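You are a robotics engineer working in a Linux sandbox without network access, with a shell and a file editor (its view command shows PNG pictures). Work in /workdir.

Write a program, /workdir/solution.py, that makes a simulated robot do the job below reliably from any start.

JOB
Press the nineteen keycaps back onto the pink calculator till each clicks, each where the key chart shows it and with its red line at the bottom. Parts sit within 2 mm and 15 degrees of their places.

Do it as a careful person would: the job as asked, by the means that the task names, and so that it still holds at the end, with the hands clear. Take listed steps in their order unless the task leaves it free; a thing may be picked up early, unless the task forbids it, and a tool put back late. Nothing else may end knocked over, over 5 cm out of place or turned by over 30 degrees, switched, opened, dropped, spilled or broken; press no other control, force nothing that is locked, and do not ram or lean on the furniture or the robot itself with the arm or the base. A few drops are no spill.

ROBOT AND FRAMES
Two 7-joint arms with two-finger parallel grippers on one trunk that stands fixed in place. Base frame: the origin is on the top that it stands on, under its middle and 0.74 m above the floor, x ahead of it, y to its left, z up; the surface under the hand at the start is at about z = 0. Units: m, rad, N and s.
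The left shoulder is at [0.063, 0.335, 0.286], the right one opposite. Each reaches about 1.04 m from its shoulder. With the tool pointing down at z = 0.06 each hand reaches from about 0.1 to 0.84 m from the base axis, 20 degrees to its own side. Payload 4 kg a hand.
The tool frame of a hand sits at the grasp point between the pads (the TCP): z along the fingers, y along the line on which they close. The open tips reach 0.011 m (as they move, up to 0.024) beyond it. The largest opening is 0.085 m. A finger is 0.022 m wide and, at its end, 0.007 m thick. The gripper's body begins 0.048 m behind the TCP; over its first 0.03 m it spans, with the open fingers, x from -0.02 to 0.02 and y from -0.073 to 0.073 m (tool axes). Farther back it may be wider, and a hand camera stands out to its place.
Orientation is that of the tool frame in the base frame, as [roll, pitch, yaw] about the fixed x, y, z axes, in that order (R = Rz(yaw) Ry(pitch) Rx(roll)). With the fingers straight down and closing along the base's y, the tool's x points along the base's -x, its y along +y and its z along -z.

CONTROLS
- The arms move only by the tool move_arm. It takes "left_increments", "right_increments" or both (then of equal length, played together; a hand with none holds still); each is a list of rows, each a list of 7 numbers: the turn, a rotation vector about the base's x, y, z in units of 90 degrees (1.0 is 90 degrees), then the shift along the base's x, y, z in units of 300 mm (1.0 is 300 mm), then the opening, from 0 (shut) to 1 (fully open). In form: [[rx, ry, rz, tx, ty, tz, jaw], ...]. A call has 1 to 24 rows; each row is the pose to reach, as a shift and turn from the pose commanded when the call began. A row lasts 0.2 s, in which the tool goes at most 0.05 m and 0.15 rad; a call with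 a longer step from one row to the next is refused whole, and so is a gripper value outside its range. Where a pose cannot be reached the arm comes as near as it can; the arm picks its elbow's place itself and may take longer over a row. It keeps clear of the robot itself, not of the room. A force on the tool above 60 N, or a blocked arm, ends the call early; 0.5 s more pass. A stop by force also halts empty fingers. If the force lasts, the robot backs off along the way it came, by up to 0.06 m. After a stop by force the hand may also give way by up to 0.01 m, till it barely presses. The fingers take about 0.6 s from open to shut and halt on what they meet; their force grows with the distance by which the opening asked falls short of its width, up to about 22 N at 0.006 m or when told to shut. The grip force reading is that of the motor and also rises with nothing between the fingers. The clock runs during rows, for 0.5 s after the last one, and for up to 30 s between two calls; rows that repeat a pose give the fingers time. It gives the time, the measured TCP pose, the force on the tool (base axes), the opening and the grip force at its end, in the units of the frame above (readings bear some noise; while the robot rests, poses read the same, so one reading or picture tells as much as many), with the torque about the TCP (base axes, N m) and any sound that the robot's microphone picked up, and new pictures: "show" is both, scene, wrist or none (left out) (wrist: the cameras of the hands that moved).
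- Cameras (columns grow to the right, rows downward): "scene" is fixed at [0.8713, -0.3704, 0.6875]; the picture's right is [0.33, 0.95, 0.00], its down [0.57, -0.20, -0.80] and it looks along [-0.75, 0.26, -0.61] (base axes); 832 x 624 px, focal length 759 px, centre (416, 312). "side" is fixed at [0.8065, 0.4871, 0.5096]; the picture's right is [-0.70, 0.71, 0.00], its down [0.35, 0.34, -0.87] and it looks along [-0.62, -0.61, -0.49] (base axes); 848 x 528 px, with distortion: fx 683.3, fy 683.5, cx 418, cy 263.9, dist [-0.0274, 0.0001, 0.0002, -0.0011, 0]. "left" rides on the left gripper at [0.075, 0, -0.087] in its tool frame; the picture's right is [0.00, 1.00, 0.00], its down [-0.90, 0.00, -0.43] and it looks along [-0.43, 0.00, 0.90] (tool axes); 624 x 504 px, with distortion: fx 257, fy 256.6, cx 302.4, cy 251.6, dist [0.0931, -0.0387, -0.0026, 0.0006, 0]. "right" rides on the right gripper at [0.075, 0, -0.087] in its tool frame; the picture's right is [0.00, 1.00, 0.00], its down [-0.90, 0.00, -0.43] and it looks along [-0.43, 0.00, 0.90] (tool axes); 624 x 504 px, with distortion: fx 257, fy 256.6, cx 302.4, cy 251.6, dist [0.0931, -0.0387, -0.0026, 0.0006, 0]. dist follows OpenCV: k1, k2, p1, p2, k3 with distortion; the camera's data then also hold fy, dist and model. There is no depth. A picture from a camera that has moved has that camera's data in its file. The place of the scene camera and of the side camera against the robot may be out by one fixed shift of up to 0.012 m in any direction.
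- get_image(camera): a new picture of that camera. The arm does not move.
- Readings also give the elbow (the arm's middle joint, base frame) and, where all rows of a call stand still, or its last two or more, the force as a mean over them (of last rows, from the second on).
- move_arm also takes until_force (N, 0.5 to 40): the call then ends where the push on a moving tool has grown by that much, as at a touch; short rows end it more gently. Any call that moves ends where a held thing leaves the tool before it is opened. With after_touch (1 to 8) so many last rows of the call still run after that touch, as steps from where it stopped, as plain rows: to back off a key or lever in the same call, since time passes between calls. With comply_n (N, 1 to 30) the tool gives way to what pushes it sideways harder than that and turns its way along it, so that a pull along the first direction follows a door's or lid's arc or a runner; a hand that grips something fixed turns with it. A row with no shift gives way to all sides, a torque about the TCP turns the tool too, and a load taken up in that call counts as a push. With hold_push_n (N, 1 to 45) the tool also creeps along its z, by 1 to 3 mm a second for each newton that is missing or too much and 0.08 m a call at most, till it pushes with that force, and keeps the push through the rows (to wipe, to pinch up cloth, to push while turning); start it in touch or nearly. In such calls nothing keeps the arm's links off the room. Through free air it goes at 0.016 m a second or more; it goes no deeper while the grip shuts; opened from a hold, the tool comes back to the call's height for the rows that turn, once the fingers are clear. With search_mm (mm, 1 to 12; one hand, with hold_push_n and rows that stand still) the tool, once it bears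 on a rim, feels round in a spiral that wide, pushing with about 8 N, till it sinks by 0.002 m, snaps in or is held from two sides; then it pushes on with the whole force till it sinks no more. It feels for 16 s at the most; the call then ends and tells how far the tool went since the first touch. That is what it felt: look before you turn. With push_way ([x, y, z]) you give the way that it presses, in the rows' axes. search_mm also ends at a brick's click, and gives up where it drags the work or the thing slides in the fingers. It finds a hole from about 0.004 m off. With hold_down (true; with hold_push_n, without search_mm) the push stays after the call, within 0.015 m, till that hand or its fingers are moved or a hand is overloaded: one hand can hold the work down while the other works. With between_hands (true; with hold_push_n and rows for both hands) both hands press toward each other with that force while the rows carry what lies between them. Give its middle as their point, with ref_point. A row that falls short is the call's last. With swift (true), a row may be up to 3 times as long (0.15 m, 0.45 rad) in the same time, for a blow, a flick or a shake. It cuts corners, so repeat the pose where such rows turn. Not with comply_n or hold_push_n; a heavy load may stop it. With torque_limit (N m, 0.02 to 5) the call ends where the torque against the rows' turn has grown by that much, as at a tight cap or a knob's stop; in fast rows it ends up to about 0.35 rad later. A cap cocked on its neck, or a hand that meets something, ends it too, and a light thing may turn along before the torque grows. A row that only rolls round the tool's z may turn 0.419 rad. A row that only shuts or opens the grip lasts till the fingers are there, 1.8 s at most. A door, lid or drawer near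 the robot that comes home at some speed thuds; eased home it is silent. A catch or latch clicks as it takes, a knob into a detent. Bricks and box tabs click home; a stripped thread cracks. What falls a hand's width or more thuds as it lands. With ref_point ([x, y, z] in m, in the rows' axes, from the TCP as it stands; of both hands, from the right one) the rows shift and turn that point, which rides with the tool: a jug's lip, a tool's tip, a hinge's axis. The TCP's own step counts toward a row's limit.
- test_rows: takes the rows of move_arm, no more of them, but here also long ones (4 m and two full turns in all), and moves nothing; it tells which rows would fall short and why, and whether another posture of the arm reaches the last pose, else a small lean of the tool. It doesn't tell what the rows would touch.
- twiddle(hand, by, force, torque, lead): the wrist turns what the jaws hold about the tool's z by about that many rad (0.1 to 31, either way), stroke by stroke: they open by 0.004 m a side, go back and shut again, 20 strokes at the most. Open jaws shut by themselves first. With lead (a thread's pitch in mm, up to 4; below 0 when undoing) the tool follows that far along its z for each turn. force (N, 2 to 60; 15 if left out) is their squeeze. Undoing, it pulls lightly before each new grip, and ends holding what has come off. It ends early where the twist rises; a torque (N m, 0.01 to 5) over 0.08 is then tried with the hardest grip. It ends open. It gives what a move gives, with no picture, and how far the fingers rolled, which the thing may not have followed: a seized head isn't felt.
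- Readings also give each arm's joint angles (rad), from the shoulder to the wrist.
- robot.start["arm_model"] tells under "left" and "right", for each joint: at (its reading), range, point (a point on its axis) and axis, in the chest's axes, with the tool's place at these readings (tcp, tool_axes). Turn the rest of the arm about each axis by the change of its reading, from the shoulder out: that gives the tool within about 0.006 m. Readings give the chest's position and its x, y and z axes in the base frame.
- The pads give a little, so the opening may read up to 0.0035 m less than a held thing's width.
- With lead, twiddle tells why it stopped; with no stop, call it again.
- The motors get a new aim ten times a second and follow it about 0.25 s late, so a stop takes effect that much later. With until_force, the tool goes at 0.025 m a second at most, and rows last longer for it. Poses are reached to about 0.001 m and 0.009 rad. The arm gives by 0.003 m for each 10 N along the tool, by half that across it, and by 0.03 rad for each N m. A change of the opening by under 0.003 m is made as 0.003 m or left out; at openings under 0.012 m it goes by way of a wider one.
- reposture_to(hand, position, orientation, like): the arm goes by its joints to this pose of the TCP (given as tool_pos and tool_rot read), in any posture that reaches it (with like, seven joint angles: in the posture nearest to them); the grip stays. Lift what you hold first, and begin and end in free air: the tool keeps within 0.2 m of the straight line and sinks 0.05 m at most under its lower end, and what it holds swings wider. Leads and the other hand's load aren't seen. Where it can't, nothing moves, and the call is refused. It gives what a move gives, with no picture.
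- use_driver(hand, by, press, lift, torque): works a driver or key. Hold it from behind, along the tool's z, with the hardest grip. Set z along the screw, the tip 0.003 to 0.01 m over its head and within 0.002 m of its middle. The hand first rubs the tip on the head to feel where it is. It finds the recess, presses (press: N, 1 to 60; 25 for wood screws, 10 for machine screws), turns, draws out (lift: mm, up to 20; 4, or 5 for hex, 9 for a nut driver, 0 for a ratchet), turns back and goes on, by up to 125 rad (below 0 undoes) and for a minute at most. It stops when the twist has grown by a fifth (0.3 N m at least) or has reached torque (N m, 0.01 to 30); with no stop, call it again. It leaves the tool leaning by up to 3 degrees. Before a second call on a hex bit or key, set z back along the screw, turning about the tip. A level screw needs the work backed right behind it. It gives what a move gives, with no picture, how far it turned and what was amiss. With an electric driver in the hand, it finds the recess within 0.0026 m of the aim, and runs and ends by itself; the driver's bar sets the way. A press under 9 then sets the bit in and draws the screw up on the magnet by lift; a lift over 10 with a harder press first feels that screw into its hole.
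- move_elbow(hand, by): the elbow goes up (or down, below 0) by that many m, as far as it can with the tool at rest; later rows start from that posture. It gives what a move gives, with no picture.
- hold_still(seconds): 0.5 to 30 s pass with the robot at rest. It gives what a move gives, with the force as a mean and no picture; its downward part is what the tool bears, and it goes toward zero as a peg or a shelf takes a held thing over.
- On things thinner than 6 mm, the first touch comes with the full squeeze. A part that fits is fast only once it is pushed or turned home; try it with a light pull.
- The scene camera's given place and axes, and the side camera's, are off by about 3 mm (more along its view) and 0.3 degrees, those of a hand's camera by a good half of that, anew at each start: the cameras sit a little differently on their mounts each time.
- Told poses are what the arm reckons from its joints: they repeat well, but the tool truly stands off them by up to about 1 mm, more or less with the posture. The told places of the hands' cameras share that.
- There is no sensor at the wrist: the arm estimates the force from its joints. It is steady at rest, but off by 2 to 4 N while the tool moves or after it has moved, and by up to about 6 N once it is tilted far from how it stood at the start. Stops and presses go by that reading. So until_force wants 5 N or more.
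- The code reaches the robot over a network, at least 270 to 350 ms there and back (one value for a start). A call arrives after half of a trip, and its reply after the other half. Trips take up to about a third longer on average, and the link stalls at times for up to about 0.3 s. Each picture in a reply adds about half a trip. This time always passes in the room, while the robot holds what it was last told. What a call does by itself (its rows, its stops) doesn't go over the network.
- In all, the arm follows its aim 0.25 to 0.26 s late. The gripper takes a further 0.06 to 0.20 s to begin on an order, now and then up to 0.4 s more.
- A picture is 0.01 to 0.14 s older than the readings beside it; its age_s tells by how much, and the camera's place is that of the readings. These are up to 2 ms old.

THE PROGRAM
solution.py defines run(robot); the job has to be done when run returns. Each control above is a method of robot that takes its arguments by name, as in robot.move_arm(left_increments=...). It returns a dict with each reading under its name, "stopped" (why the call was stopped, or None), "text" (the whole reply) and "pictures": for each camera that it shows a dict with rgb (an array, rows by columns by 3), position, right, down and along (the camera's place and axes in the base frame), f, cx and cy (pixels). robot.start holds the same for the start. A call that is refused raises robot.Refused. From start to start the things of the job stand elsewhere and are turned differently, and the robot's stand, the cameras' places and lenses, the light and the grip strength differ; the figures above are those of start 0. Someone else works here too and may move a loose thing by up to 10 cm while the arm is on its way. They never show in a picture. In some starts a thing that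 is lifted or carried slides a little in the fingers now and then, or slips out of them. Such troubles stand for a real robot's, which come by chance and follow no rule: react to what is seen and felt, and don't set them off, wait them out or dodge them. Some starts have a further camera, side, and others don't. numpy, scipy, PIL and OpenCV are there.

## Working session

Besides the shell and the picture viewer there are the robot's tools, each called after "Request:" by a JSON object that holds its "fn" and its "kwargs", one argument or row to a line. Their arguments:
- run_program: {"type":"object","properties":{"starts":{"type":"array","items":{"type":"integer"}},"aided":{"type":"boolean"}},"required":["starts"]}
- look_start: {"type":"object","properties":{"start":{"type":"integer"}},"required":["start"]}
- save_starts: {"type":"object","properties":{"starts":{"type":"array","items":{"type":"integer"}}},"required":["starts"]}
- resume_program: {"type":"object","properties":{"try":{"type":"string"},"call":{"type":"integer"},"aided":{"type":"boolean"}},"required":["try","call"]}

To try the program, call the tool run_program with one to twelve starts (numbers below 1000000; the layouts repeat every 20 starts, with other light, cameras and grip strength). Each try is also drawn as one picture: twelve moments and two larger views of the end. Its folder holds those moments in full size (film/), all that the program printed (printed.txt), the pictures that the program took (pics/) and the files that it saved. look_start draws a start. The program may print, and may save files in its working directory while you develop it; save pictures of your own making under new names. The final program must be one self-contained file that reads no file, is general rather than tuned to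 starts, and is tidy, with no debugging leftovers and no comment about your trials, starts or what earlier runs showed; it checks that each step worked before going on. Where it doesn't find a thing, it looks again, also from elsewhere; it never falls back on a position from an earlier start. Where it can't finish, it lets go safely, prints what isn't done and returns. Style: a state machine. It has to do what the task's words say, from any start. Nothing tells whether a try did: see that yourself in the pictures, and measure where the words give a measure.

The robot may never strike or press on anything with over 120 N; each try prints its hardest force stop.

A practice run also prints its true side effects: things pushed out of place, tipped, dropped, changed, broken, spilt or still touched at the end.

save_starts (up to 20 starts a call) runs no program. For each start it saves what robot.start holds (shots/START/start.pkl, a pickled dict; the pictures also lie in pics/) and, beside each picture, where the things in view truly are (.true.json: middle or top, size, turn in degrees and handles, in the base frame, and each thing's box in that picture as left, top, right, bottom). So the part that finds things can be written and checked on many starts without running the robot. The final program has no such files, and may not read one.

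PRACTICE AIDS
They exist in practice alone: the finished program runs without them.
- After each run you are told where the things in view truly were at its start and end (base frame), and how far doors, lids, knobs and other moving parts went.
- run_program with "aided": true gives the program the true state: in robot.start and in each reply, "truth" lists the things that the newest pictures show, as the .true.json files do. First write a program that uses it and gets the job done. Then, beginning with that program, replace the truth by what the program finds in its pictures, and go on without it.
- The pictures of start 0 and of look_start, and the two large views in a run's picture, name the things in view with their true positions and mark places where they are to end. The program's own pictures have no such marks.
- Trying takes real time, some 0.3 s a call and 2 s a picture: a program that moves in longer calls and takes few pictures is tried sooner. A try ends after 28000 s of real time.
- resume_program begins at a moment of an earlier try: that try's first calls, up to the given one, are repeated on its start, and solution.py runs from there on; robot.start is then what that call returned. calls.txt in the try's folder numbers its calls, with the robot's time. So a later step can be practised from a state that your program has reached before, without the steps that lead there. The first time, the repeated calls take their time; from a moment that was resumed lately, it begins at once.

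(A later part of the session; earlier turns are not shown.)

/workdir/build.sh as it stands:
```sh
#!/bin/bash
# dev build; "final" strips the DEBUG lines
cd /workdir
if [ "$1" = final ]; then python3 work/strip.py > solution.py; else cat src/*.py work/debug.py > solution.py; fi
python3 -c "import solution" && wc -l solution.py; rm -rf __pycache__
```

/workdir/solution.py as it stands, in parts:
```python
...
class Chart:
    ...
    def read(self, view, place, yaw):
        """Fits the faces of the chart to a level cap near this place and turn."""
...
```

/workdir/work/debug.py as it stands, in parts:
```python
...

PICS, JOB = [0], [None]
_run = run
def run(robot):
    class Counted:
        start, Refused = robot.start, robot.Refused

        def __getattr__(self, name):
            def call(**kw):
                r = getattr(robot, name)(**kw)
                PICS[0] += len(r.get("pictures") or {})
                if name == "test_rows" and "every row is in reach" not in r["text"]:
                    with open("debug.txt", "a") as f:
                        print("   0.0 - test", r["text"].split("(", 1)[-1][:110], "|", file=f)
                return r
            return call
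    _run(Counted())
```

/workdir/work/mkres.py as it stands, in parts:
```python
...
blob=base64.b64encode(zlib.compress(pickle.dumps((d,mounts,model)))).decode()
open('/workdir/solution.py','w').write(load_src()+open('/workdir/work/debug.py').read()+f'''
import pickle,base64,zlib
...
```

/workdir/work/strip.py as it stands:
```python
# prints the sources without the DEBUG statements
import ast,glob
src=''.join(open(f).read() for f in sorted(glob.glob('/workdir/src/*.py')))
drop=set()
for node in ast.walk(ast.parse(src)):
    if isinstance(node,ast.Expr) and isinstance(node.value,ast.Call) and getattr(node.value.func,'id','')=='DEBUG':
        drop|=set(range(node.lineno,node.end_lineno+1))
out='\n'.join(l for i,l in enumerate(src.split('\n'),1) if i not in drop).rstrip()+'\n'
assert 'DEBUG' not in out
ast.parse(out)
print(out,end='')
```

Request:
{"fn": "run_program", "kwargs": {
  "starts": [68,69,70,71,72,73,74,75,76,77,78,79]
}}

```text
start 68: the program ran to its end; ended at 723 s after 408 calls; force stops 0; side effects: none; picture: runs/030_start68/film.png
truly, at the start (base frame, m): desk calculator middle [0.231, -0.02, 0.018], turned -91.0 degrees; keycap middle [0.173, -0.151, 0.006], turned -74.0 degrees; keycap middle [0.222, 0.092, 0.006], turned -117.0 degrees; keycap middle [0.155, 0.143, 0.006], turned -97.0 degrees; keycap middle [0.275, -0.168, 0.006], turned 168.0 degrees; keycap middle [0.207, 0.196, 0.006], turned -101.0 degrees; keycap middle [0.159, 0.091, 0.006], turned 160.0 degrees; keycap middle [0.179, 0.287, 0.006], turned -6.0 degrees; keycap middle [0.182, -0.196, 0.006], turned -55.0 degrees; keycap middle [0.262, 0.094, 0.006], turned 100.0 degrees; keycap middle [0.274, 0.155, 0.006], turned -83.0 degrees; keycap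 middle [0.214, 0.146, 0.006], turned -72.0 degrees; keycap middle [0.173, -0.281, 0.006], turned -104.0 degrees; keycap middle [0.238, 0.29, 0.006], turned 177.0 degrees; keycap middle [0.272, -0.241, 0.006], turned -123.0 degrees; keycap middle [0.222, -0.131, 0.006], turned -160.0 degrees
truly, at the end (base frame, m): desk calculator middle [0.176, -0.036, 0.018], turned -86.0 degrees; keycap middle [0.193, -0.008, 0.026], turned -88.0 degrees; keycap middle [0.195, -0.035, 0.026], turned -85.0 degrees; keycap middle [0.197, -0.062, 0.026], turned -85.0 degrees; keycap middle [0.199, -0.088, 0.026], turned -86.0 degrees; keycap middle [0.164, 0.017, 0.026], turned -87.0 degrees; keycap middle [0.166, -0.01, 0.026], turned -88.0 degrees; keycap middle [0.168, -0.037, 0.026], turned -88.0 degrees; keycap middle [0.17, -0.064, 0.026], turned -87.0 degrees; keycap middle [0.172, -0.09, 0.026], turned -85.0 degrees; keycap middle [0.137, 0.015, 0.026], turned -87.0 degrees; keycap middle [0.139, -0.012, 0.026], turned -87.0 degrees; keycap middle [0.141, -0.039, 0.026], turned -85.0 degrees; keycap middle [0.143, -0.066, 0.026], turned -91.0 degrees; keycap middle [0.145, -0.093, 0.026], turned -86.0 degrees; keycap middle [0.11, 0.013, 0.026], turned -87.0 degrees
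A cap has slipped out of the fingers and is looked for.
All caps have clicked home and match the chart.

start 69: the program ran to its end; ended at 746 s after 460 calls; force stops 0; side effects: none; picture: runs/030_start69/film.png
truly, at the start (base frame, m): desk calculator middle [0.222, 0.02, 0.018], turned -87.0 degrees; keycap middle [0.162, -0.087, 0.006], turned -93.0 degrees; keycap middle [0.242, 0.164, 0.006], turned -100.0 degrees; keycap middle [0.183, 0.202, 0.006], turned -85.0 degrees; keycap middle [0.288, -0.123, 0.006], turned -98.0 degrees; keycap middle [0.28, 0.217, 0.006], turned 16.0 degrees; keycap middle [0.198, 0.161, 0.006], turned -103.0 degrees; keycap middle [0.182, 0.325, 0.006], turned -117.0 degrees; keycap middle [0.155, -0.138, 0.006], turned -32.0 degrees; keycap middle [0.286, 0.127, 0.006], turned 64.0 degrees; keycap middle [0.325, 0.205, 0.006], turned -30.0 degrees; keycap middle [0.226, 0.209, 0.006], turned -90.0 degrees; keycap middle [0.179, -0.212, 0.006], turned -53.0 degrees; keycap middle [0.214, 0.261, 0.006], turned -72.0 degrees; keycap middle [0.318, -0.164, 0.006], turned -107.0 degrees; keycap middle [0.242, -0.099, 0.006], turned -107.0 degrees
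truly, at the end (base frame, m): desk calculator middle [0.156, 0.015, 0.018], turned -85.0 degrees; keycap middle [0.173, 0.043, 0.026], turned -86.0 degrees; keycap middle [0.175, 0.016, 0.026], turned -86.0 degrees; keycap middle [0.177, -0.011, 0.026], turned -85.0 degrees; keycap middle [0.179, -0.038, 0.026], turned -86.0 degrees; keycap middle [0.144, 0.068, 0.026], turned -86.0 degrees; keycap middle [0.146, 0.041, 0.026], turned -85.0 degrees; keycap middle [0.148, 0.014, 0.026], turned -88.0 degrees; keycap middle [0.15, -0.013, 0.026], turned -88.0 degrees; keycap middle [0.152, -0.04, 0.026], turned -86.0 degrees; keycap middle [0.117, 0.066, 0.026], turned -85.0 degrees; keycap middle [0.119, 0.039, 0.026], turned -85.0 degrees; keycap middle [0.121, 0.012, 0.026], turned -86.0 degrees; keycap middle [0.123, -0.015, 0.026], turned -86.0 degrees; keycap middle [0.126, -0.042, 0.026], turned -86.0 degrees; keycap middle [0.09, 0.064, 0.026], turned -84.0 degrees
All caps have clicked home and match the chart.

start 70: the program ran to its end; ended at 941 s after 521 calls; force stops 0; side effects: none; picture: runs/030_start70/film.png
truly, at the start (base frame, m): desk calculator middle [0.22, 0.033, 0.018], turned -90.0 degrees; keycap middle [0.287, -0.145, 0.006], turned -62.0 degrees; keycap middle [0.235, 0.149, 0.006], turned -130.0 degrees; keycap middle [0.191, 0.214, 0.006], turned -80.0 degrees; keycap middle [0.273, -0.096, 0.006], turned -93.0 degrees; keycap middle [0.157, 0.264, 0.006], turned -119.0 degrees; keycap middle [0.155, 0.155, 0.006], turned -106.0 degrees; keycap middle [0.232, 0.319, 0.006], turned 115.0 degrees; keycap middle [0.179, -0.136, 0.006], turned -61.0 degrees; keycap middle [0.29, 0.158, 0.006], turned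 -54.0 degrees; keycap middle [0.28, 0.209, 0.006], turned -85.0 degrees; keycap middle [0.23, 0.198, 0.006], turned -88.0 degrees; keycap middle [0.21, -0.198, 0.006], turned -70.0 degrees; keycap middle [0.318, 0.248, 0.006], turned 176.0 degrees; keycap middle [0.323, -0.215, 0.006], turned -90.0 degrees; keycap middle [0.224, -0.102, 0.006], turned -95.0 degrees
truly, at the end (base frame, m): desk calculator middle [0.219, 0.032, 0.018], turned -90.0 degrees; keycap middle [0.239, 0.059, 0.026], turned -89.0 degrees; keycap middle [0.238, 0.032, 0.026], turned -90.0 degrees; keycap middle [0.238, 0.005, 0.026], turned -88.0 degrees; keycap middle [0.238, -0.022, 0.026], turned -90.0 degrees; keycap middle [0.212, 0.086, 0.026], turned -91.0 degrees; keycap middle [0.212, 0.059, 0.026], turned -87.0 degrees; keycap middle [0.211, 0.032, 0.026], turned -90.0 degrees; keycap middle [0.211, 0.005, 0.026], turned -84.0 degrees; keycap middle [0.211, -0.022, 0.026], turned -91.0 degrees; keycap middle [0.185, 0.086, 0.026], turned -90.0 degrees; keycap middle [0.185, 0.059, 0.026], turned -95.0 degrees; keycap middle [0.184, 0.032, 0.026], turned -88.0 degrees; keycap middle [0.184, 0.005, 0.026], turned -91.0 degrees; keycap middle [0.184, -0.022, 0.026], turned -91.0 degrees; keycap middle [0.158, 0.086, 0.026], turned -90.0 degrees
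A cap has slipped out of the fingers and is looked for.
A cap has slipped out of the fingers and is looked for.
A cap has slipped out of the fingers and is looked for.
All caps have clicked home and match the chart.

start 71: the program ran to its end; ended at 711 s after 427 calls; force stops 0; side effects: none; picture: runs/030_start71/film.png
truly, at the start (base frame, m): desk calculator middle [0.23, 0.03, 0.018], turned -90.0 degrees; keycap middle [0.167, -0.089, 0.006], turned -94.0 degrees; keycap middle [0.237, 0.142, 0.006], turned -28.0 degrees; keycap middle [0.18, 0.202, 0.006], turned -93.0 degrees; keycap middle [0.289, -0.083, 0.006], turned 165.0 degrees; keycap middle [0.167, 0.275, 0.006], turned -124.0 degrees; keycap middle [0.161, 0.149, 0.006], turned -95.0 degrees; keycap middle [0.224, 0.367, 0.006], turned 153.0 degrees; keycap middle [0.158, -0.169, 0.006], turned -67.0 degrees; keycap middle [0.296, 0.134, 0.006], turned 161.0 degrees; keycap middle [0.32, 0.219, 0.006], turned -106.0 degrees; keycap middle [0.247, 0.2, 0.006], turned -71.0 degrees; keycap middle [0.191, -0.221, 0.006], turned 179.0 degrees; keycap middle [0.241, 0.274, 0.006], turned -100.0 degrees; keycap middle [0.298, -0.187, 0.006], turned 134.0 degrees; keycap middle [0.206, -0.082, 0.006], turned -84.0 degrees
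truly, at the end (base frame, m): desk calculator middle [0.231, 0.03, 0.018], turned -90.0 degrees; keycap middle [0.25, 0.057, 0.026], turned -90.0 degrees; keycap middle [0.25, 0.03, 0.026], turned -89.0 degrees; keycap middle [0.25, 0.003, 0.026], turned -91.0 degrees; keycap middle [0.25, -0.024, 0.026], turned -91.0 degrees; keycap middle [0.223, 0.084, 0.026], turned -89.0 degrees; keycap middle [0.223, 0.057, 0.026], turned -88.0 degrees; keycap middle [0.223, 0.03, 0.026], turned -89.0 degrees; keycap middle [0.223, 0.003, 0.026], turned -91.0 degrees; keycap middle [0.223, -0.024, 0.026], turned -90.0 degrees; keycap middle [0.196, 0.084, 0.026], turned -90.0 degrees; keycap middle [0.196, 0.057, 0.026], turned -90.0 degrees; keycap middle [0.196, 0.03, 0.026], turned -91.0 degrees; keycap middle [0.196, 0.003, 0.026], turned -92.0 degrees; keycap middle [0.196, -0.024, 0.026], turned -90.0 degrees; keycap middle [0.169, 0.084, 0.026], turned -89.0 degrees
All caps have clicked home and match the chart.

start 72: the program ran to its end; ended at 1261 s after 683 calls; force stops 0; side effects: none; picture: runs/030_start72/film.png
truly, at the start (base frame, m): desk calculator middle [0.281, -0.031, 0.018], turned -92.0 degrees; keycap middle [0.226, -0.159, 0.006], turned 27.0 degrees; keycap middle [0.338, 0.144, 0.006], turned -123.0 degrees; keycap middle [0.208, 0.149, 0.006], turned -80.0 degrees; keycap middle [0.344, -0.147, 0.006], turned -94.0 degrees; keycap middle [0.271, 0.111, 0.006], turned 73.0 degrees; keycap middle [0.219, 0.088, 0.006], turned -100.0 degrees; keycap middle [0.316, 0.279, 0.006], turned -33.0 degrees; keycap middle [0.231, -0.216, 0.006], turned 89.0 degrees; keycap middle [0.328, 0.087, 0.006], turned -108.0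 degrees; keycap middle [0.388, 0.123, 0.006], turned -132.0 degrees; keycap middle [0.224, 0.19, 0.006], turned -70.0 degrees; keycap middle [0.33, -0.198, 0.006], turned -22.0 degrees; keycap middle [0.281, 0.158, 0.006], turned -70.0 degrees; keycap middle [0.352, -0.284, 0.006], turned 62.0 degrees; keycap middle [0.306, -0.152, 0.006], turned -105.0 degrees
truly, at the end (base frame, m): desk calculator middle [0.282, -0.034, 0.018], turned -92.0 degrees; keycap middle [0.302, -0.008, 0.026], turned -92.0 degrees; keycap middle [0.301, -0.035, 0.026], turned -93.0 degrees; keycap middle [0.3, -0.062, 0.026], turned -92.0 degrees; keycap middle [0.3, -0.089, 0.026], turned -89.0 degrees; keycap middle [0.276, 0.02, 0.026], turned -91.0 degrees; keycap middle [0.275, -0.007, 0.026], turned -92.0 degrees; keycap middle [0.274, -0.034, 0.026], turned -90.0 degrees; keycap middle [0.273, -0.061, 0.026], turned -96.0 degrees; keycap middle [0.273, -0.088, 0.026], turned -91.0 degrees; keycap middle [0.249, 0.021, 0.026], turned -93.0 degrees; keycap middle [0.248, -0.006, 0.026], turned -92.0 degrees; keycap middle [0.247, -0.033, 0.026], turned -88.0 degrees; keycap middle [0.246, -0.06, 0.026], turned -92.0 degrees; keycap middle [0.354, -0.282, 0.006], turned 57.0 degrees; keycap middle [0.222, 0.022, 0.026], turned -92.0 degrees
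Not done: row 3, key 5.

start 73: the program ran to its end; ended at 638 s after 371 calls; force stops 0; side effects: none; picture: runs/030_start73/film.png
truly, at the start (base frame, m): desk calculator middle [0.266, 0.038, 0.018], turned -92.0 degrees; keycap middle [0.225, -0.085, 0.006], turned -103.0 degrees; keycap middle [0.274, 0.146, 0.006], turned -123.0 degrees; keycap middle [0.291, 0.232, 0.006], turned 92.0 degrees; keycap middle [0.349, -0.073, 0.006], turned -98.0 degrees; keycap middle [0.223, 0.25, 0.006], turned -95.0 degrees; keycap middle [0.23, 0.148, 0.006], turned -115.0 degrees; keycap middle [0.215, 0.309, 0.006], turned -19.0 degrees; keycap middle [0.229, -0.135, 0.006], turned 21.0 degrees; keycap middle [0.321, 0.155, 0.006], turned -55.0 degrees; keycap middle [0.361, 0.202, 0.006], turned -32.0 degrees; keycap middle [0.25, 0.211, 0.006], turned 79.0 degrees; keycap middle [0.244, -0.183, 0.006], turned -10.0 degrees; keycap middle [0.279, 0.284, 0.006], turned 113.0 degrees; keycap middle [0.36, -0.209, 0.006], turned -12.0 degrees; keycap middle [0.274, -0.085, 0.006], turned -102.0 degrees
truly, at the end (base frame, m): desk calculator middle [0.269, 0.038, 0.018], turned -93.0 degrees; keycap middle [0.289, 0.064, 0.026], turned -93.0 degrees; keycap middle [0.288, 0.037, 0.026], turned -94.0 degrees; keycap middle [0.286, 0.01, 0.026], turned -93.0 degrees; keycap middle [0.285, -0.017, 0.026], turned -92.0 degrees; keycap middle [0.263, 0.092, 0.026], turned -92.0 degrees; keycap middle [0.262, 0.065, 0.026], turned -91.0 degrees; keycap middle [0.261, 0.038, 0.026], turned -93.0 degrees; keycap middle [0.259, 0.011, 0.026], turned -94.0 degrees; keycap middle [0.258, -0.015, 0.026], turned -93.0 degrees; keycap middle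 [0.236, 0.094, 0.026], turned -94.0 degrees; keycap middle [0.235, 0.067, 0.026], turned -90.0 degrees; keycap middle [0.234, 0.04, 0.026], turned -93.0 degrees; keycap middle [0.233, 0.013, 0.026], turned -95.0 degrees; keycap middle [0.231, -0.014, 0.026], turned -94.0 degrees; keycap middle [0.209, 0.095, 0.026], turned -95.0 degrees
All caps have clicked home and match the chart.

start 74: the program ran to its end; ended at 609 s after 376 calls; force stops 0; side effects: none; picture: runs/030_start74/film.png
truly, at the start (base frame, m): desk calculator middle [0.225, 0.025, 0.018], turned -97.0 degrees; keycap middle [0.182, -0.098, 0.006], turned -102.0 degrees; keycap middle [0.228, 0.154, 0.006], turned -127.0 degrees; keycap middle [0.179, 0.208, 0.006], turned -70.0 degrees; keycap middle [0.27, -0.094, 0.006], turned -96.0 degrees; keycap middle [0.18, 0.266, 0.006], turned -106.0 degrees; keycap middle [0.179, 0.14, 0.006], turned -124.0 degrees; keycap middle [0.301, 0.342, 0.006], turned -34.0 degrees; keycap middle [0.176, -0.145, 0.006], turned -126.0 degrees; keycap middle [0.272, 0.164, 0.006], turned -59.0 degrees; keycap middle [0.325, 0.216, 0.006], turned -67.0 degrees; keycap middle [0.22, 0.204, 0.006], turned -72.0 degrees; keycap middle [0.158, -0.23, 0.006], turned -137.0 degrees; keycap middle [0.236, 0.273, 0.006], turned 128.0 degrees; keycap middle [0.269, -0.233, 0.006], turned -176.0 degrees; keycap middle [0.225, -0.092, 0.006], turned -107.0 degrees
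truly, at the end (base frame, m): desk calculator middle [0.224, 0.025, 0.018], turned -96.0 degrees; keycap middle [0.246, 0.05, 0.026], turned -96.0 degrees; keycap middle [0.243, 0.023, 0.026], turned -98.0 degrees; keycap middle [0.24, -0.004, 0.026], turned -97.0 degrees; keycap middle [0.237, -0.031, 0.026], turned -97.0 degrees; keycap middle [0.222, 0.079, 0.026], turned -97.0 degrees; keycap middle [0.219, 0.052, 0.026], turned -98.0 degrees; keycap middle [0.216, 0.026, 0.026], turned -95.0 degrees; keycap middle [0.213, -0.001, 0.026], turned -96.0 degrees; keycap middle [0.21, -0.028, 0.026], turned -96.0 degrees; keycap middle [0.195, 0.082, 0.026], turned -96.0 degrees; keycap middle [0.192, 0.055, 0.026], turned -97.0 degrees; keycap middle [0.189, 0.029, 0.026], turned -96.0 degrees; keycap middle [0.186, 0.002, 0.026], turned -96.0 degrees; keycap middle [0.184, -0.025, 0.026], turned -97.0 degrees; keycap middle [0.169, 0.085, 0.026], turned -94.0 degrees
All caps have clicked home and match the chart.

start 75: the program ran to its end; ended at 2883 s after 1486 calls; force stops 0; side effects: none; picture: runs/030_start75/film.png
truly, at the start (base frame, m): desk calculator middle [0.28, -0.02, 0.018], turned -90.0 degrees; keycap middle [0.206, -0.127, 0.006], turned -96.0 degrees; keycap middle [0.278, 0.1, 0.006], turned -122.0 degrees; keycap middle [0.213, 0.153, 0.006], turned -87.0 degrees; keycap middle [0.323, -0.126, 0.006], turned -143.0 degrees; keycap middle [0.232, 0.239, 0.006], turned -142.0 degrees; keycap middle [0.23, 0.092, 0.006], turned -100.0 degrees; keycap middle [0.256, 0.348, 0.006], turned -111.0 degrees; keycap middle [0.206, -0.188, 0.006], turned -30.0 degrees; keycap middle [0.341, 0.105, 0.006], turned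 -58.0 degrees; keycap middle [0.374, 0.171, 0.006], turned -59.0 degrees; keycap middle [0.289, 0.167, 0.006], turned -94.0 degrees; keycap middle [0.362, -0.291, 0.006], turned -28.0 degrees; keycap middle [0.228, 0.196, 0.006], turned 77.0 degrees; keycap middle [0.358, -0.239, 0.006], turned -71.0 degrees; keycap middle [0.277, -0.138, 0.006], turned -106.0 degrees
truly, at the end (base frame, m): desk calculator middle [0.283, -0.018, 0.018], turned -90.0 degrees; keycap middle [0.302, 0.009, 0.026], turned -89.0 degrees; keycap middle [0.302, -0.018, 0.026], turned -89.0 degrees; keycap middle [0.302, -0.045, 0.026], turned -90.0 degrees; keycap middle [0.302, -0.072, 0.026], turned -90.0 degrees; keycap middle [0.275, 0.036, 0.026], turned -89.0 degrees; keycap middle [0.222, 0.092, 0.006], turned -96.0 degrees; keycap middle [0.275, -0.018, 0.026], turned -90.0 degrees; keycap middle [0.201, -0.186, 0.006], turned -30.0 degrees; keycap middle [0.275, -0.072, 0.026], turned -91.0 degrees; keycap middle [0.248, 0.036, 0.026], turned -90.0 degrees; keycap middle [0.248, 0.009, 0.026], turned -91.0 degrees; keycap middle [0.248, -0.018, 0.026], turned -88.0 degrees; keycap middle [0.248, -0.045, 0.026], turned -90.0 degrees; keycap middle [0.248, -0.072, 0.026], turned -88.0 degrees; keycap middle [0.221, 0.035, 0.026], turned -90.0 degrees
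A cap has slipped out of the fingers and is looked for.
A cap has slipped out of the fingers and is looked for.
Not done: row 2, key 2.
Not done: row 2, key 4.
Not done: row 4, key 2.
Not done: row 4, key 4.

start 76: the program ran to its end; ended at 717 s after 409 calls; force stops 0; side effects: none; picture: runs/030_start76/film.png
truly, at the start (base frame, m): desk calculator middle [0.263, -0.008, 0.018], turned -87.0 degrees; keycap middle [0.21, -0.143, 0.006], turned -76.0 degrees; keycap middle [0.304, 0.104, 0.006], turned -129.0 degrees; keycap middle [0.217, 0.164, 0.006], turned -90.0 degrees; keycap middle [0.352, -0.138, 0.006], turned 167.0 degrees; keycap middle [0.226, 0.204, 0.006], turned -120.0 degrees; keycap middle [0.213, 0.116, 0.006], turned -115.0 degrees; keycap middle [0.243, 0.254, 0.006], turned 77.0 degrees; keycap middle [0.223, -0.187, 0.006], turned 64.0 degrees; keycap middle [0.367, 0.114, 0.006], turned 72.0 degrees; keycap middle [0.371, 0.16, 0.006], turned -174.0 degrees; keycap middle [0.26, 0.099, 0.006], turned -70.0 degrees; keycap middle [0.339, -0.286, 0.006], turned -55.0 degrees; keycap middle [0.273, 0.182, 0.006], turned -109.0 degrees; keycap middle [0.384, -0.18, 0.006], turned 126.0 degrees; keycap middle [0.282, -0.155, 0.006], turned -87.0 degrees
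truly, at the end (base frame, m): desk calculator middle [0.266, -0.007, 0.018], turned -86.0 degrees; keycap middle [0.283, 0.021, 0.026], turned -85.0 degrees; keycap middle [0.285, -0.006, 0.026], turned -86.0 degrees; keycap middle [0.287, -0.033, 0.026], turned -84.0 degrees; keycap middle [0.289, -0.06, 0.026], turned -87.0 degrees; keycap middle [0.254, 0.046, 0.026], turned -86.0 degrees; keycap middle [0.256, 0.019, 0.026], turned -87.0 degrees; keycap middle [0.258, -0.008, 0.026], turned -86.0 degrees; keycap middle [0.26, -0.035, 0.026], turned -88.0 degrees; keycap middle [0.262, -0.062, 0.026], turned -85.0 degrees; keycap middle [0.227, 0.044, 0.026], turned -87.0 degrees; keycap middle [0.229, 0.017, 0.026], turned -87.0 degrees; keycap middle [0.231, -0.01, 0.026], turned -86.0 degrees; keycap middle [0.233, -0.037, 0.026], turned -87.0 degrees; keycap middle [0.235, -0.064, 0.026], turned -87.0 degrees; keycap middle [0.2, 0.042, 0.026], turned -85.0 degrees
A cap has slipped out of the fingers and is looked for.
All caps have clicked home and match the chart.

start 77: the program ran to its end; ended at 655 s after 387 calls; force stops 0; side effects: none; picture: runs/030_start77/film.png
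truly, at the start (base frame, m): desk calculator middle [0.223, 0.031, 0.018], turned -89.0 degrees; keycap middle [0.165, -0.093, 0.006], turned -96.0 degrees; keycap middle [0.229, 0.153, 0.006], turned -157.0 degrees; keycap middle [0.184, 0.201, 0.006], turned 175.0 degrees; keycap middle [0.303, -0.086, 0.006], turned -98.0 degrees; keycap middle [0.167, 0.3, 0.006], turned -102.0 degrees; keycap middle [0.168, 0.151, 0.006], turned -80.0 degrees; keycap middle [0.206, 0.417, 0.006], turned 74.0 degrees; keycap middle [0.179, -0.156, 0.006], turned -72.0 degrees; keycap middle [0.281, 0.16, 0.006], turned -68.0 degrees; keycap middle [0.272, 0.219, 0.006], turned 66.0 degrees; keycap middle [0.23, 0.196, 0.006], turned -87.0 degrees; keycap middle [0.171, -0.216, 0.006], turned -111.0 degrees; keycap middle [0.246, 0.266, 0.006], turned 117.0 degrees; keycap middle [0.255, -0.199, 0.006], turned -76.0 degrees; keycap middle [0.227, -0.083, 0.006], turned -69.0 degrees
truly, at the end (base frame, m): desk calculator middle [0.223, 0.028, 0.018], turned -89.0 degrees; keycap middle [0.242, 0.055, 0.026], turned -89.0 degrees; keycap middle [0.242, 0.028, 0.026], turned -89.0 degrees; keycap middle [0.242, 0.001, 0.026], turned -91.0 degrees; keycap middle [0.243, -0.026, 0.026], turned -89.0 degrees; keycap middle [0.215, 0.082, 0.026], turned -90.0 degrees; keycap middle [0.215, 0.055, 0.026], turned -89.0 degrees; keycap middle [0.215, 0.028, 0.026], turned -90.0 degrees; keycap middle [0.216, 0.001, 0.026], turned -88.0 degrees; keycap middle [0.216, -0.026, 0.026], turned -91.0 degrees; keycap middle [0.188, 0.081, 0.026], turned -88.0 degrees; keycap middle [0.188, 0.054, 0.026], turned -89.0 degrees; keycap middle [0.188, 0.027, 0.026], turned -89.0 degrees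; keycap middle [0.189, 0.0, 0.026], turned -90.0 degrees; keycap middle [0.189, -0.027, 0.026], turned -89.0 degrees; keycap middle [0.161, 0.081, 0.026], turned -88.0 degrees
All caps have clicked home and match the chart.

start 78: the program ran to its end; ended at 625 s after 372 calls; force stops 0; side effects: none; picture: runs/030_start78/film.png
truly, at the start (base frame, m): desk calculator middle [0.273, 0.017, 0.018], turned -87.0 degrees; keycap middle [0.214, -0.092, 0.006], turned -93.0 degrees; keycap middle [0.272, 0.13, 0.006], turned -107.0 degrees; keycap middle [0.233, 0.213, 0.006], turned -65.0 degrees; keycap middle [0.324, -0.095, 0.006], turned -96.0 degrees; keycap middle [0.216, 0.267, 0.006], turned 34.0 degrees; keycap middle [0.208, 0.152, 0.006], turned -91.0 degrees; keycap middle [0.354, 0.364, 0.006], turned 175.0 degrees; keycap middle [0.207, -0.143, 0.006], turned -58.0 degrees; keycap middle [0.333, 0.141, 0.006], turned -163.0 degrees; keycap middle [0.337, 0.185, 0.006], turned -66.0 degrees; keycap middle [0.375, 0.195, 0.006], turned -87.0 degrees; keycap middle [0.213, -0.214, 0.006], turned -56.0 degrees; keycap middle [0.27, 0.299, 0.006], turned -81.0 degrees; keycap middle [0.334, -0.208, 0.006], turned 114.0 degrees; keycap middle [0.255, -0.103, 0.006], turned -98.0 degrees
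truly, at the end (base frame, m): desk calculator middle [0.272, 0.015, 0.018], turned -86.0 degrees; keycap middle [0.29, 0.043, 0.026], turned -87.0 degrees; keycap middle [0.291, 0.016, 0.026], turned -87.0 degrees; keycap middle [0.293, -0.01, 0.026], turned -86.0 degrees; keycap middle [0.295, -0.037, 0.026], turned -87.0 degrees; keycap middle [0.261, 0.069, 0.026], turned -89.0 degrees; keycap middle [0.263, 0.042, 0.026], turned -85.0 degrees; keycap middle [0.265, 0.015, 0.026], turned -86.0 degrees; keycap middle [0.266, -0.012, 0.026], turned -87.0 degrees; keycap middle [0.268, -0.039, 0.026], turned -87.0 degrees; keycap middle [0.234, 0.067, 0.026], turned -86.0 degrees; keycap middle [0.236, 0.04, 0.026], turned -87.0 degrees; keycap middle [0.238, 0.013, 0.026], turned -87.0 degrees; keycap middle [0.239, -0.014, 0.026], turned -87.0 degrees; keycap middle [0.241, -0.041, 0.026], turned -86.0 degrees; keycap middle [0.207, 0.065, 0.026], turned -85.0 degrees
All caps have clicked home and match the chart.

start 79: the program ran to its end; ended at 669 s after 403 calls; force stops 0; side effects: none; picture: runs/030_start79/film.png
truly, at the start (base frame, m): desk calculator middle [0.207, 0.027, 0.018], turned -78.0 degrees; keycap middle [0.188, -0.089, 0.006], turned -86.0 degrees; keycap middle [0.238, 0.166, 0.006], turned -115.0 degrees; keycap middle [0.189, 0.205, 0.006], turned -77.0 degrees; keycap middle [0.271, -0.108, 0.006], turned -84.0 degrees; keycap middle [0.162, 0.29, 0.006], turned -130.0 degrees; keycap middle [0.158, 0.151, 0.006], turned -87.0 degrees; keycap middle [0.239, 0.338, 0.006], turned 167.0 degrees; keycap middle [0.168, -0.142, 0.006], turned 34.0 degrees; keycap middle [0.28, 0.153, 0.006], turned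 -69.0 degrees; keycap middle [0.301, 0.2, 0.006], turned -146.0 degrees; keycap middle [0.244, 0.211, 0.006], turned -88.0 degrees; keycap middle [0.176, -0.194, 0.006], turned -71.0 degrees; keycap middle [0.188, 0.248, 0.006], turned -94.0 degrees; keycap middle [0.271, -0.193, 0.006], turned 44.0 degrees; keycap middle [0.23, -0.094, 0.006], turned -111.0 degrees
truly, at the end (base frame, m): desk calculator middle [0.206, 0.029, 0.018], turned -78.0 degrees; keycap middle [0.22, 0.059, 0.026], turned -79.0 degrees; keycap middle [0.225, 0.033, 0.026], turned -79.0 degrees; keycap middle [0.23, 0.006, 0.026], turned -78.0 degrees; keycap middle [0.236, -0.02, 0.026], turned -78.0 degrees; keycap middle [0.188, 0.08, 0.026], turned -80.0 degrees; keycap middle [0.193, 0.054, 0.026], turned -78.0 degrees; keycap middle [0.199, 0.027, 0.026], turned -78.0 degrees; keycap middle [0.204, 0.001, 0.026], turned -79.0 degrees; keycap middle [0.209, -0.026, 0.026], turned -80.0 degrees; keycap middle [0.161, 0.075, 0.026], turned -79.0 degrees; keycap middle [0.167, 0.048, 0.026], turned -78.0 degrees; keycap middle [0.172, 0.022, 0.026], turned -76.0 degrees; keycap middle [0.177, -0.005, 0.026], turned -79.0 degrees; keycap middle [0.183, -0.031, 0.026], turned -77.0 degrees; keycap middle [0.135, 0.069, 0.026], turned -78.0 degrees
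All caps have clicked home and match the chart.
```

View /workdir/runs/030_start72/film.png

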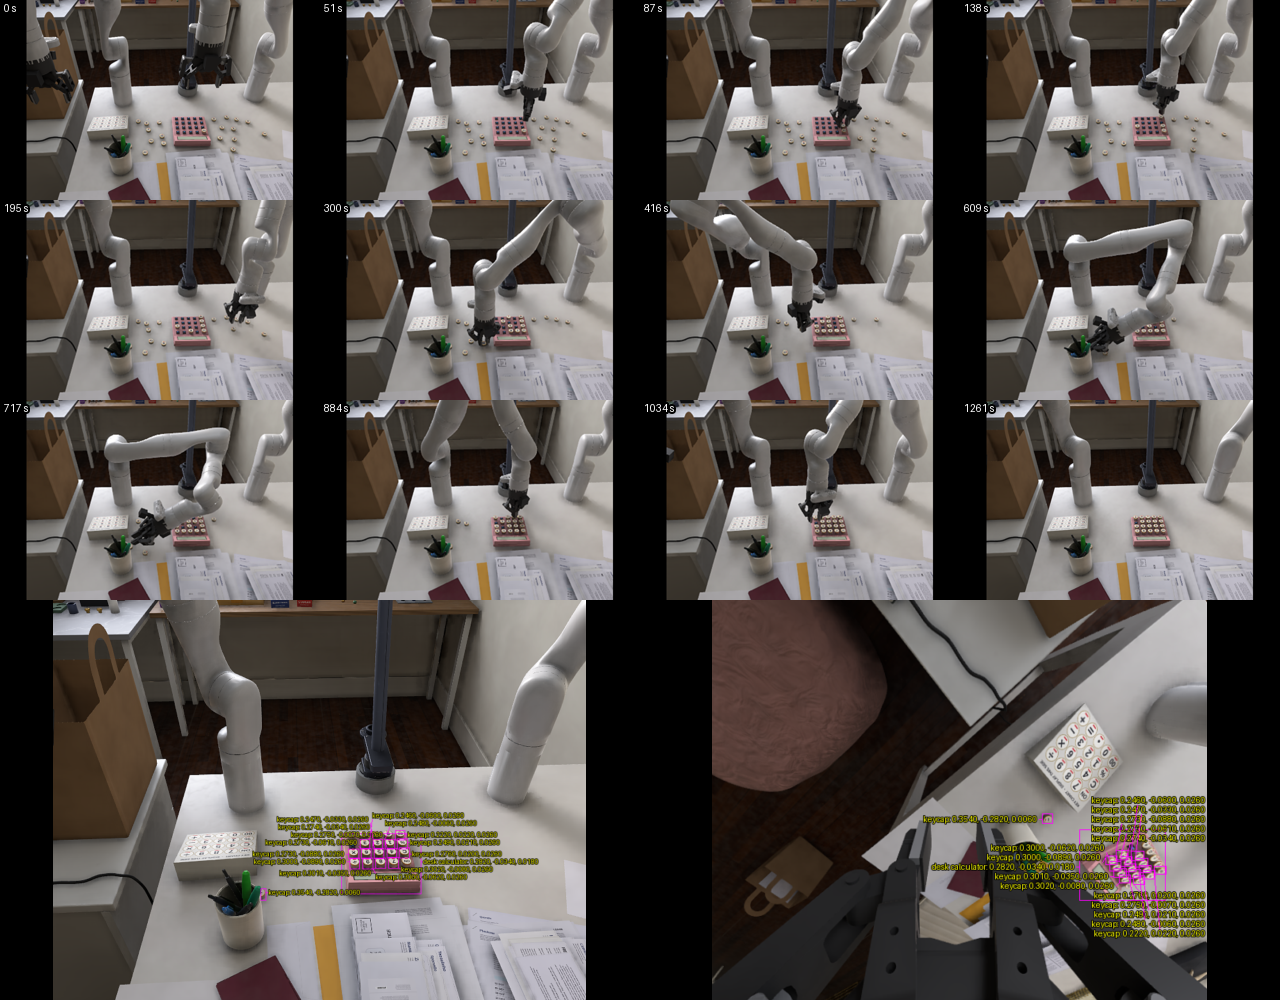

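View /workdir/runs/030_start75/film.png

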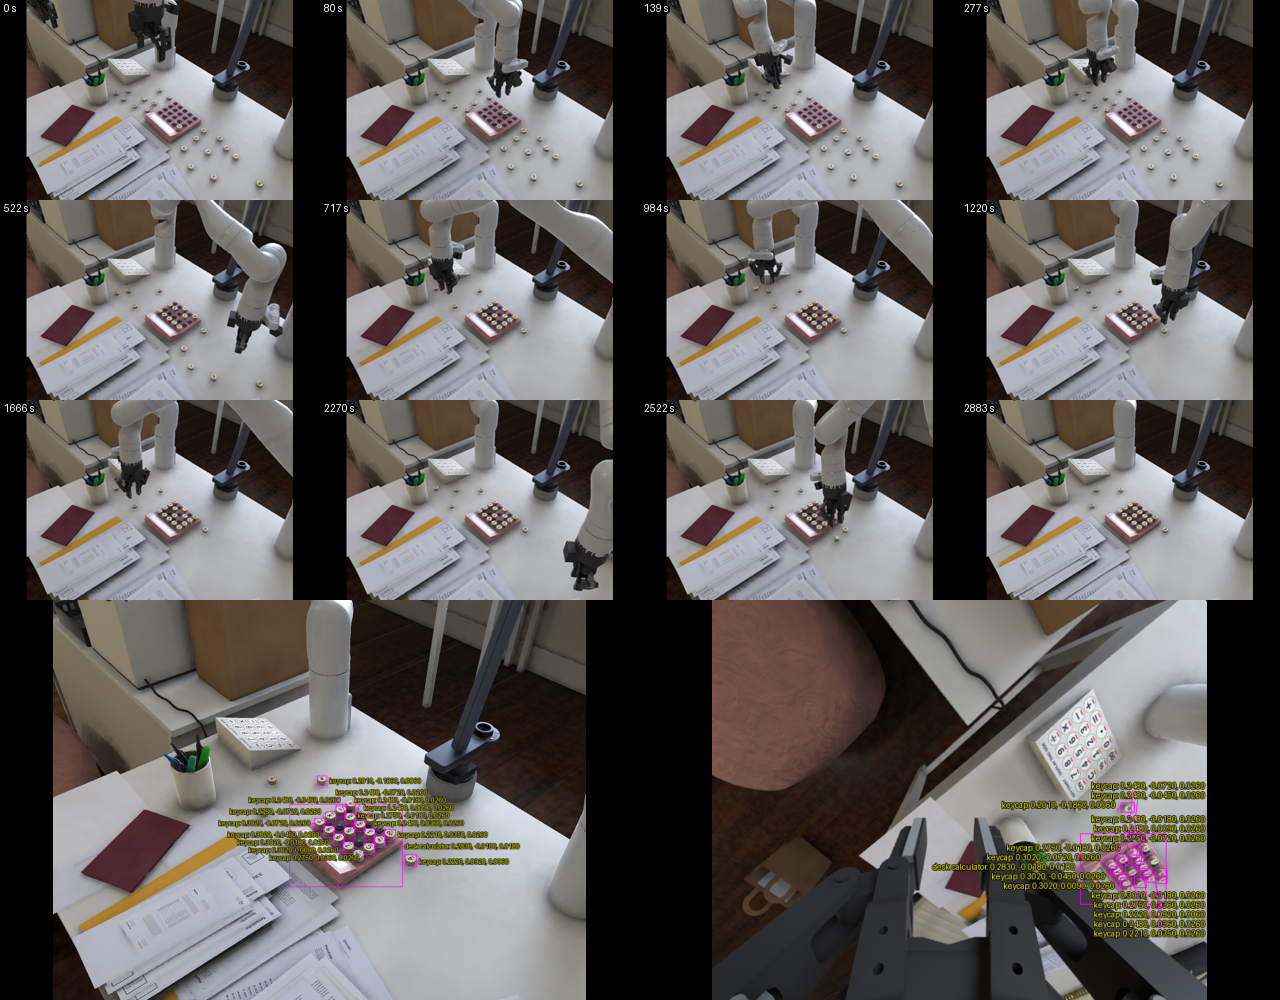

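```bash
cd /workdir; ls runs/030_start72/pics | wc -l; ls runs/030_start75/pics | wc -l; cat work/lib.py
```

```text
432
1078
import glob,pickle,numpy as np,cv2,sys,time
def load_src():
    return ''.join(open(f).read() for f in sorted(glob.glob('/workdir/src/*.py')))
open('/workdir/work/sol.py','w').write(load_src())
sys.path.insert(0,'/workdir/work')
from sol import *
def pics(run):
    log=pickle.load(open(f'/workdir/runs/{run}/log.pkl','rb'))
    return [p for r in log for k,p in (r.get('pictures') or {}).items() if k in('left','right')]
NAMES='ON 7 8 9 / C 4 5 6 x % 1 2 3 - 00 0 . = +'.split()
import json,os
from PIL import Image
def shot(path):
    path=path if path.startswith('/') else '/workdir/runs/'+path
    path=path.removesuffix('.png')
    p=json.load(open(path+'.json')); p['rgb']=np.array(Image.open(path+'.png').convert('RGB')); return p
def shots(run):
    return [(os.path.basename(f)[:-4],shot(f)) for f in sorted(glob.glob(f'/workdir/runs/{run}/pics/*.png')) if f.endswith(('left.png','right.png')) and not os.path.basename(f).startswith('000')]
def chart_of(run):
    best=None
    for n,p in shots(run)[:20]:
        c=find_chart(View(p))
        if c and c.whole and (best is None or c.detail>best.detail): best=c
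    return best
def at_time(run,t):
    """picture name nearest to robot time t"""
    import re
    calls=[(int(l.split()[0]),float(l.split()[1])) for l in open(f'/workdir/runs/{run}/calls.txt')]
    return min(calls,key=lambda c:abs(c[1]-t))[0]
def tip_of(v):
    R=np.array([[0,1,0],[-0.9026,0,-0.4305],[-0.4305,0,0.9026]])
    ax=v.axes.T@R
    return v.position+ax@np.array([-0.075,0,0.087+0.0243]),ax
def pic_at(run,t):
    """the last picture taken at or before robot time t (pictures are numbered by step, calls.txt by call)"""
    calls=[l.split() for l in open(f'/workdir/runs/{run}/calls.txt')]
    return calls
def names(run):
    return [os.path.basename(f)[:-4] for f in sorted(glob.glob(f'/workdir/runs/{run}/pics/*.png'),key=lambda f:int(os.path.basename(f).split('_')[0])) if f.endswith(('left.png','right.png')) and not os.path.basename(f).startswith('000')]
def near_pics(run,xyz,tol=1.0):
    out=[]
    for n in names(run):
        p=json.load(open(f'/workdir/runs/{run}/pics/{n}.json')); p['rgb']=np.zeros((2,2,3))
        if np.linalg.norm(tip_of(View(p))[0]*1e3-xyz)<tol: out.append(n)
    return out
def sheet(run,ns,box=None,scale=1,cols=3,out='/workdir/work/a.png',gain=1.0):
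    ims=[]
    for n in ns:
        if isinstance(n,int): n=names(run)[n-1]
        im=cv2.imread(f'/workdir/runs/{run}/pics/{n}.png')
        if box: im=im[box[1]:box[3],box[0]:box[2]]
        im=cv2.resize((im*gain).clip(0,255).astype('u1'),None,fx=scale,fy=scale,interpolation=cv2.INTER_CUBIC)
        cv2.putText(im,n,(3,14),0,0.5,(0,0,255),1); ims.append(im)
    while len(ims)%cols: ims.append(ims[0]*0)
    cv2.imwrite(out,np.vstack([np.hstack(ims[i:i+cols]) for i in range(0,len(ims),cols)]))
```

```bash
cd /workdir; cp solution.py work/solution_030.py; python3 - <<'EOF'
s=open('/workdir/work/debug.py').read()
s=s.replace('''                PICS[0] += len(r.get("pictures") or {})
''','''                PICS[0] += len(r.get("pictures") or {})
                if r.get("time", 0) > LIMIT:
                    raise Enough
''').replace('''    _run(Counted())''','''    try:
        _run(Counted())
    except Enough:
        print("time cap")
    finally:
        import pickle
        t = JOB[0].table
        pickle.dump(dict(standing=t.standing, board=t.board and (t.board.middle, t.board.yaw), mounted=t.mounted, area=t.area, spots=t.spots,
                         chart=t.chart and (t.chart.origin, t.chart.axes), loose=[(c.place, c.yaw, c.fits, c.detail) for c in t.loose],
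                         strays=[(s.middle, s.normal) for s in t.strays], mounts={a.name: a.mount for a in JOB[0].arms}), open("table.pkl", "wb"))''').replace('''PICS, JOB = [0], [None]''','''class Enough(Exception):
    pass


LIMIT = 1150
PICS, JOB = [0], [None]''')
open('/workdir/work/debug.py','w').write(s)
EOF
./build.sh
```

```text
1908 solution.py
```

Request:
{"fn": "run_program", "kwargs": {
  "starts": [72,75]
}}

```text
start 72: the program ran to its end; ended at 696 s after 415 calls; force stops 0; side effects: none; picture: runs/031_start72/film.png
truly, at the start (base frame, m): desk calculator middle [0.281, -0.031, 0.018], turned -92.0 degrees; keycap middle [0.226, -0.159, 0.006], turned 27.0 degrees; keycap middle [0.338, 0.144, 0.006], turned -123.0 degrees; keycap middle [0.208, 0.149, 0.006], turned -80.0 degrees; keycap middle [0.344, -0.147, 0.006], turned -94.0 degrees; keycap middle [0.271, 0.111, 0.006], turned 73.0 degrees; keycap middle [0.219, 0.088, 0.006], turned -100.0 degrees; keycap middle [0.316, 0.279, 0.006], turned -33.0 degrees; keycap middle [0.231, -0.216, 0.006], turned 89.0 degrees; keycap middle [0.328, 0.087, 0.006], turned -108.0 degrees; keycap middle [0.388, 0.123, 0.006], turned -132.0 degrees; keycap middle [0.224, 0.19, 0.006], turned -70.0 degrees; keycap middle [0.33, -0.198, 0.006], turned -22.0 degrees; keycap middle [0.281, 0.158, 0.006], turned -70.0 degrees; keycap middle [0.352, -0.284, 0.006], turned 62.0 degrees; keycap middle [0.306, -0.152, 0.006], turned -105.0 degrees
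truly, at the end (base frame, m): desk calculator middle [0.278, -0.034, 0.018], turned -93.0 degrees; keycap middle [0.298, -0.008, 0.026], turned -94.0 degrees; keycap middle [0.297, -0.035, 0.026], turned -95.0 degrees; keycap middle [0.295, -0.062, 0.026], turned -94.0 degrees; keycap middle [0.294, -0.089, 0.026], turned -94.0 degrees; keycap middle [0.273, 0.021, 0.026], turned -92.0 degrees; keycap middle [0.271, -0.006, 0.026], turned -90.0 degrees; keycap middle [0.27, -0.033, 0.026], turned -92.0 degrees; keycap middle [0.268, -0.06, 0.026], turned -92.0 degrees; keycap middle [0.267, -0.087, 0.026], turned -93.0 degrees; keycap middle [0.246, 0.022, 0.026], turned -94.0 degrees; keycap middle [0.244, -0.005, 0.026], turned -94.0 degrees; keycap middle [0.243, -0.032, 0.026], turned -92.0 degrees; keycap middle [0.241, -0.059, 0.026], turned -91.0 degrees; keycap middle [0.24, -0.086, 0.026], turned -95.0 degrees; keycap middle [0.219, 0.024, 0.026], turned -94.0 degrees
All caps have clicked home and match the chart.

start 75: the program ran to its end; ended at 1072 s after 632 calls; force stops 0; side effects: none; picture: runs/031_start75/film.png
truly, at the start (base frame, m): desk calculator middle [0.28, -0.02, 0.018], turned -90.0 degrees; keycap middle [0.206, -0.127, 0.006], turned -96.0 degrees; keycap middle [0.278, 0.1, 0.006], turned -122.0 degrees; keycap middle [0.213, 0.153, 0.006], turned -87.0 degrees; keycap middle [0.323, -0.126, 0.006], turned -143.0 degrees; keycap middle [0.232, 0.239, 0.006], turned -142.0 degrees; keycap middle [0.23, 0.092, 0.006], turned -100.0 degrees; keycap middle [0.256, 0.348, 0.006], turned -111.0 degrees; keycap middle [0.206, -0.188, 0.006], turned -30.0 degrees; keycap middle [0.341, 0.105, 0.006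], turned -58.0 degrees; keycap middle [0.374, 0.171, 0.006], turned -59.0 degrees; keycap middle [0.289, 0.167, 0.006], turned -94.0 degrees; keycap middle [0.362, -0.291, 0.006], turned -28.0 degrees; keycap middle [0.228, 0.196, 0.006], turned 77.0 degrees; keycap middle [0.358, -0.239, 0.006], turned -71.0 degrees; keycap middle [0.277, -0.138, 0.006], turned -106.0 degrees
truly, at the end (base frame, m): desk calculator middle [0.282, -0.022, 0.018], turned -88.0 degrees; keycap middle [0.3, 0.005, 0.026], turned -88.0 degrees; keycap middle [0.301, -0.022, 0.026], turned -89.0 degrees; keycap middle [0.302, -0.049, 0.026], turned -88.0 degrees; keycap middle [0.302, -0.076, 0.026], turned -89.0 degrees; keycap middle [0.272, 0.032, 0.026], turned -87.0 degrees; keycap middle [0.273, 0.005, 0.026], turned -92.0 degrees; keycap middle [0.274, -0.022, 0.026], turned -88.0 degrees; keycap middle [0.275, -0.049, 0.026], turned -87.0 degrees; keycap middle [0.275, -0.076, 0.026], turned -90.0 degrees; keycap middle [0.245, 0.031, 0.026], turned -89.0 degrees; keycap middle [0.246, 0.004, 0.026], turned -88.0 degrees; keycap middle [0.247, -0.023, 0.026], turned -91.0 degrees; keycap middle [0.248, -0.05, 0.026], turned -89.0 degrees; keycap middle [0.248, -0.077, 0.026], turned -89.0 degrees; keycap middle [0.218, 0.03, 0.026], turned -87.0 degrees
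A cap has slipped out of the fingers and is looked for.
A cap has slipped out of the fingers and is looked for.
A cap has slipped out of the fingers and is looked for.
A cap has slipped out of the fingers and is looked for.
A cap has slipped out of the fingers and is looked for.
All caps have clicked home and match the chart.
```

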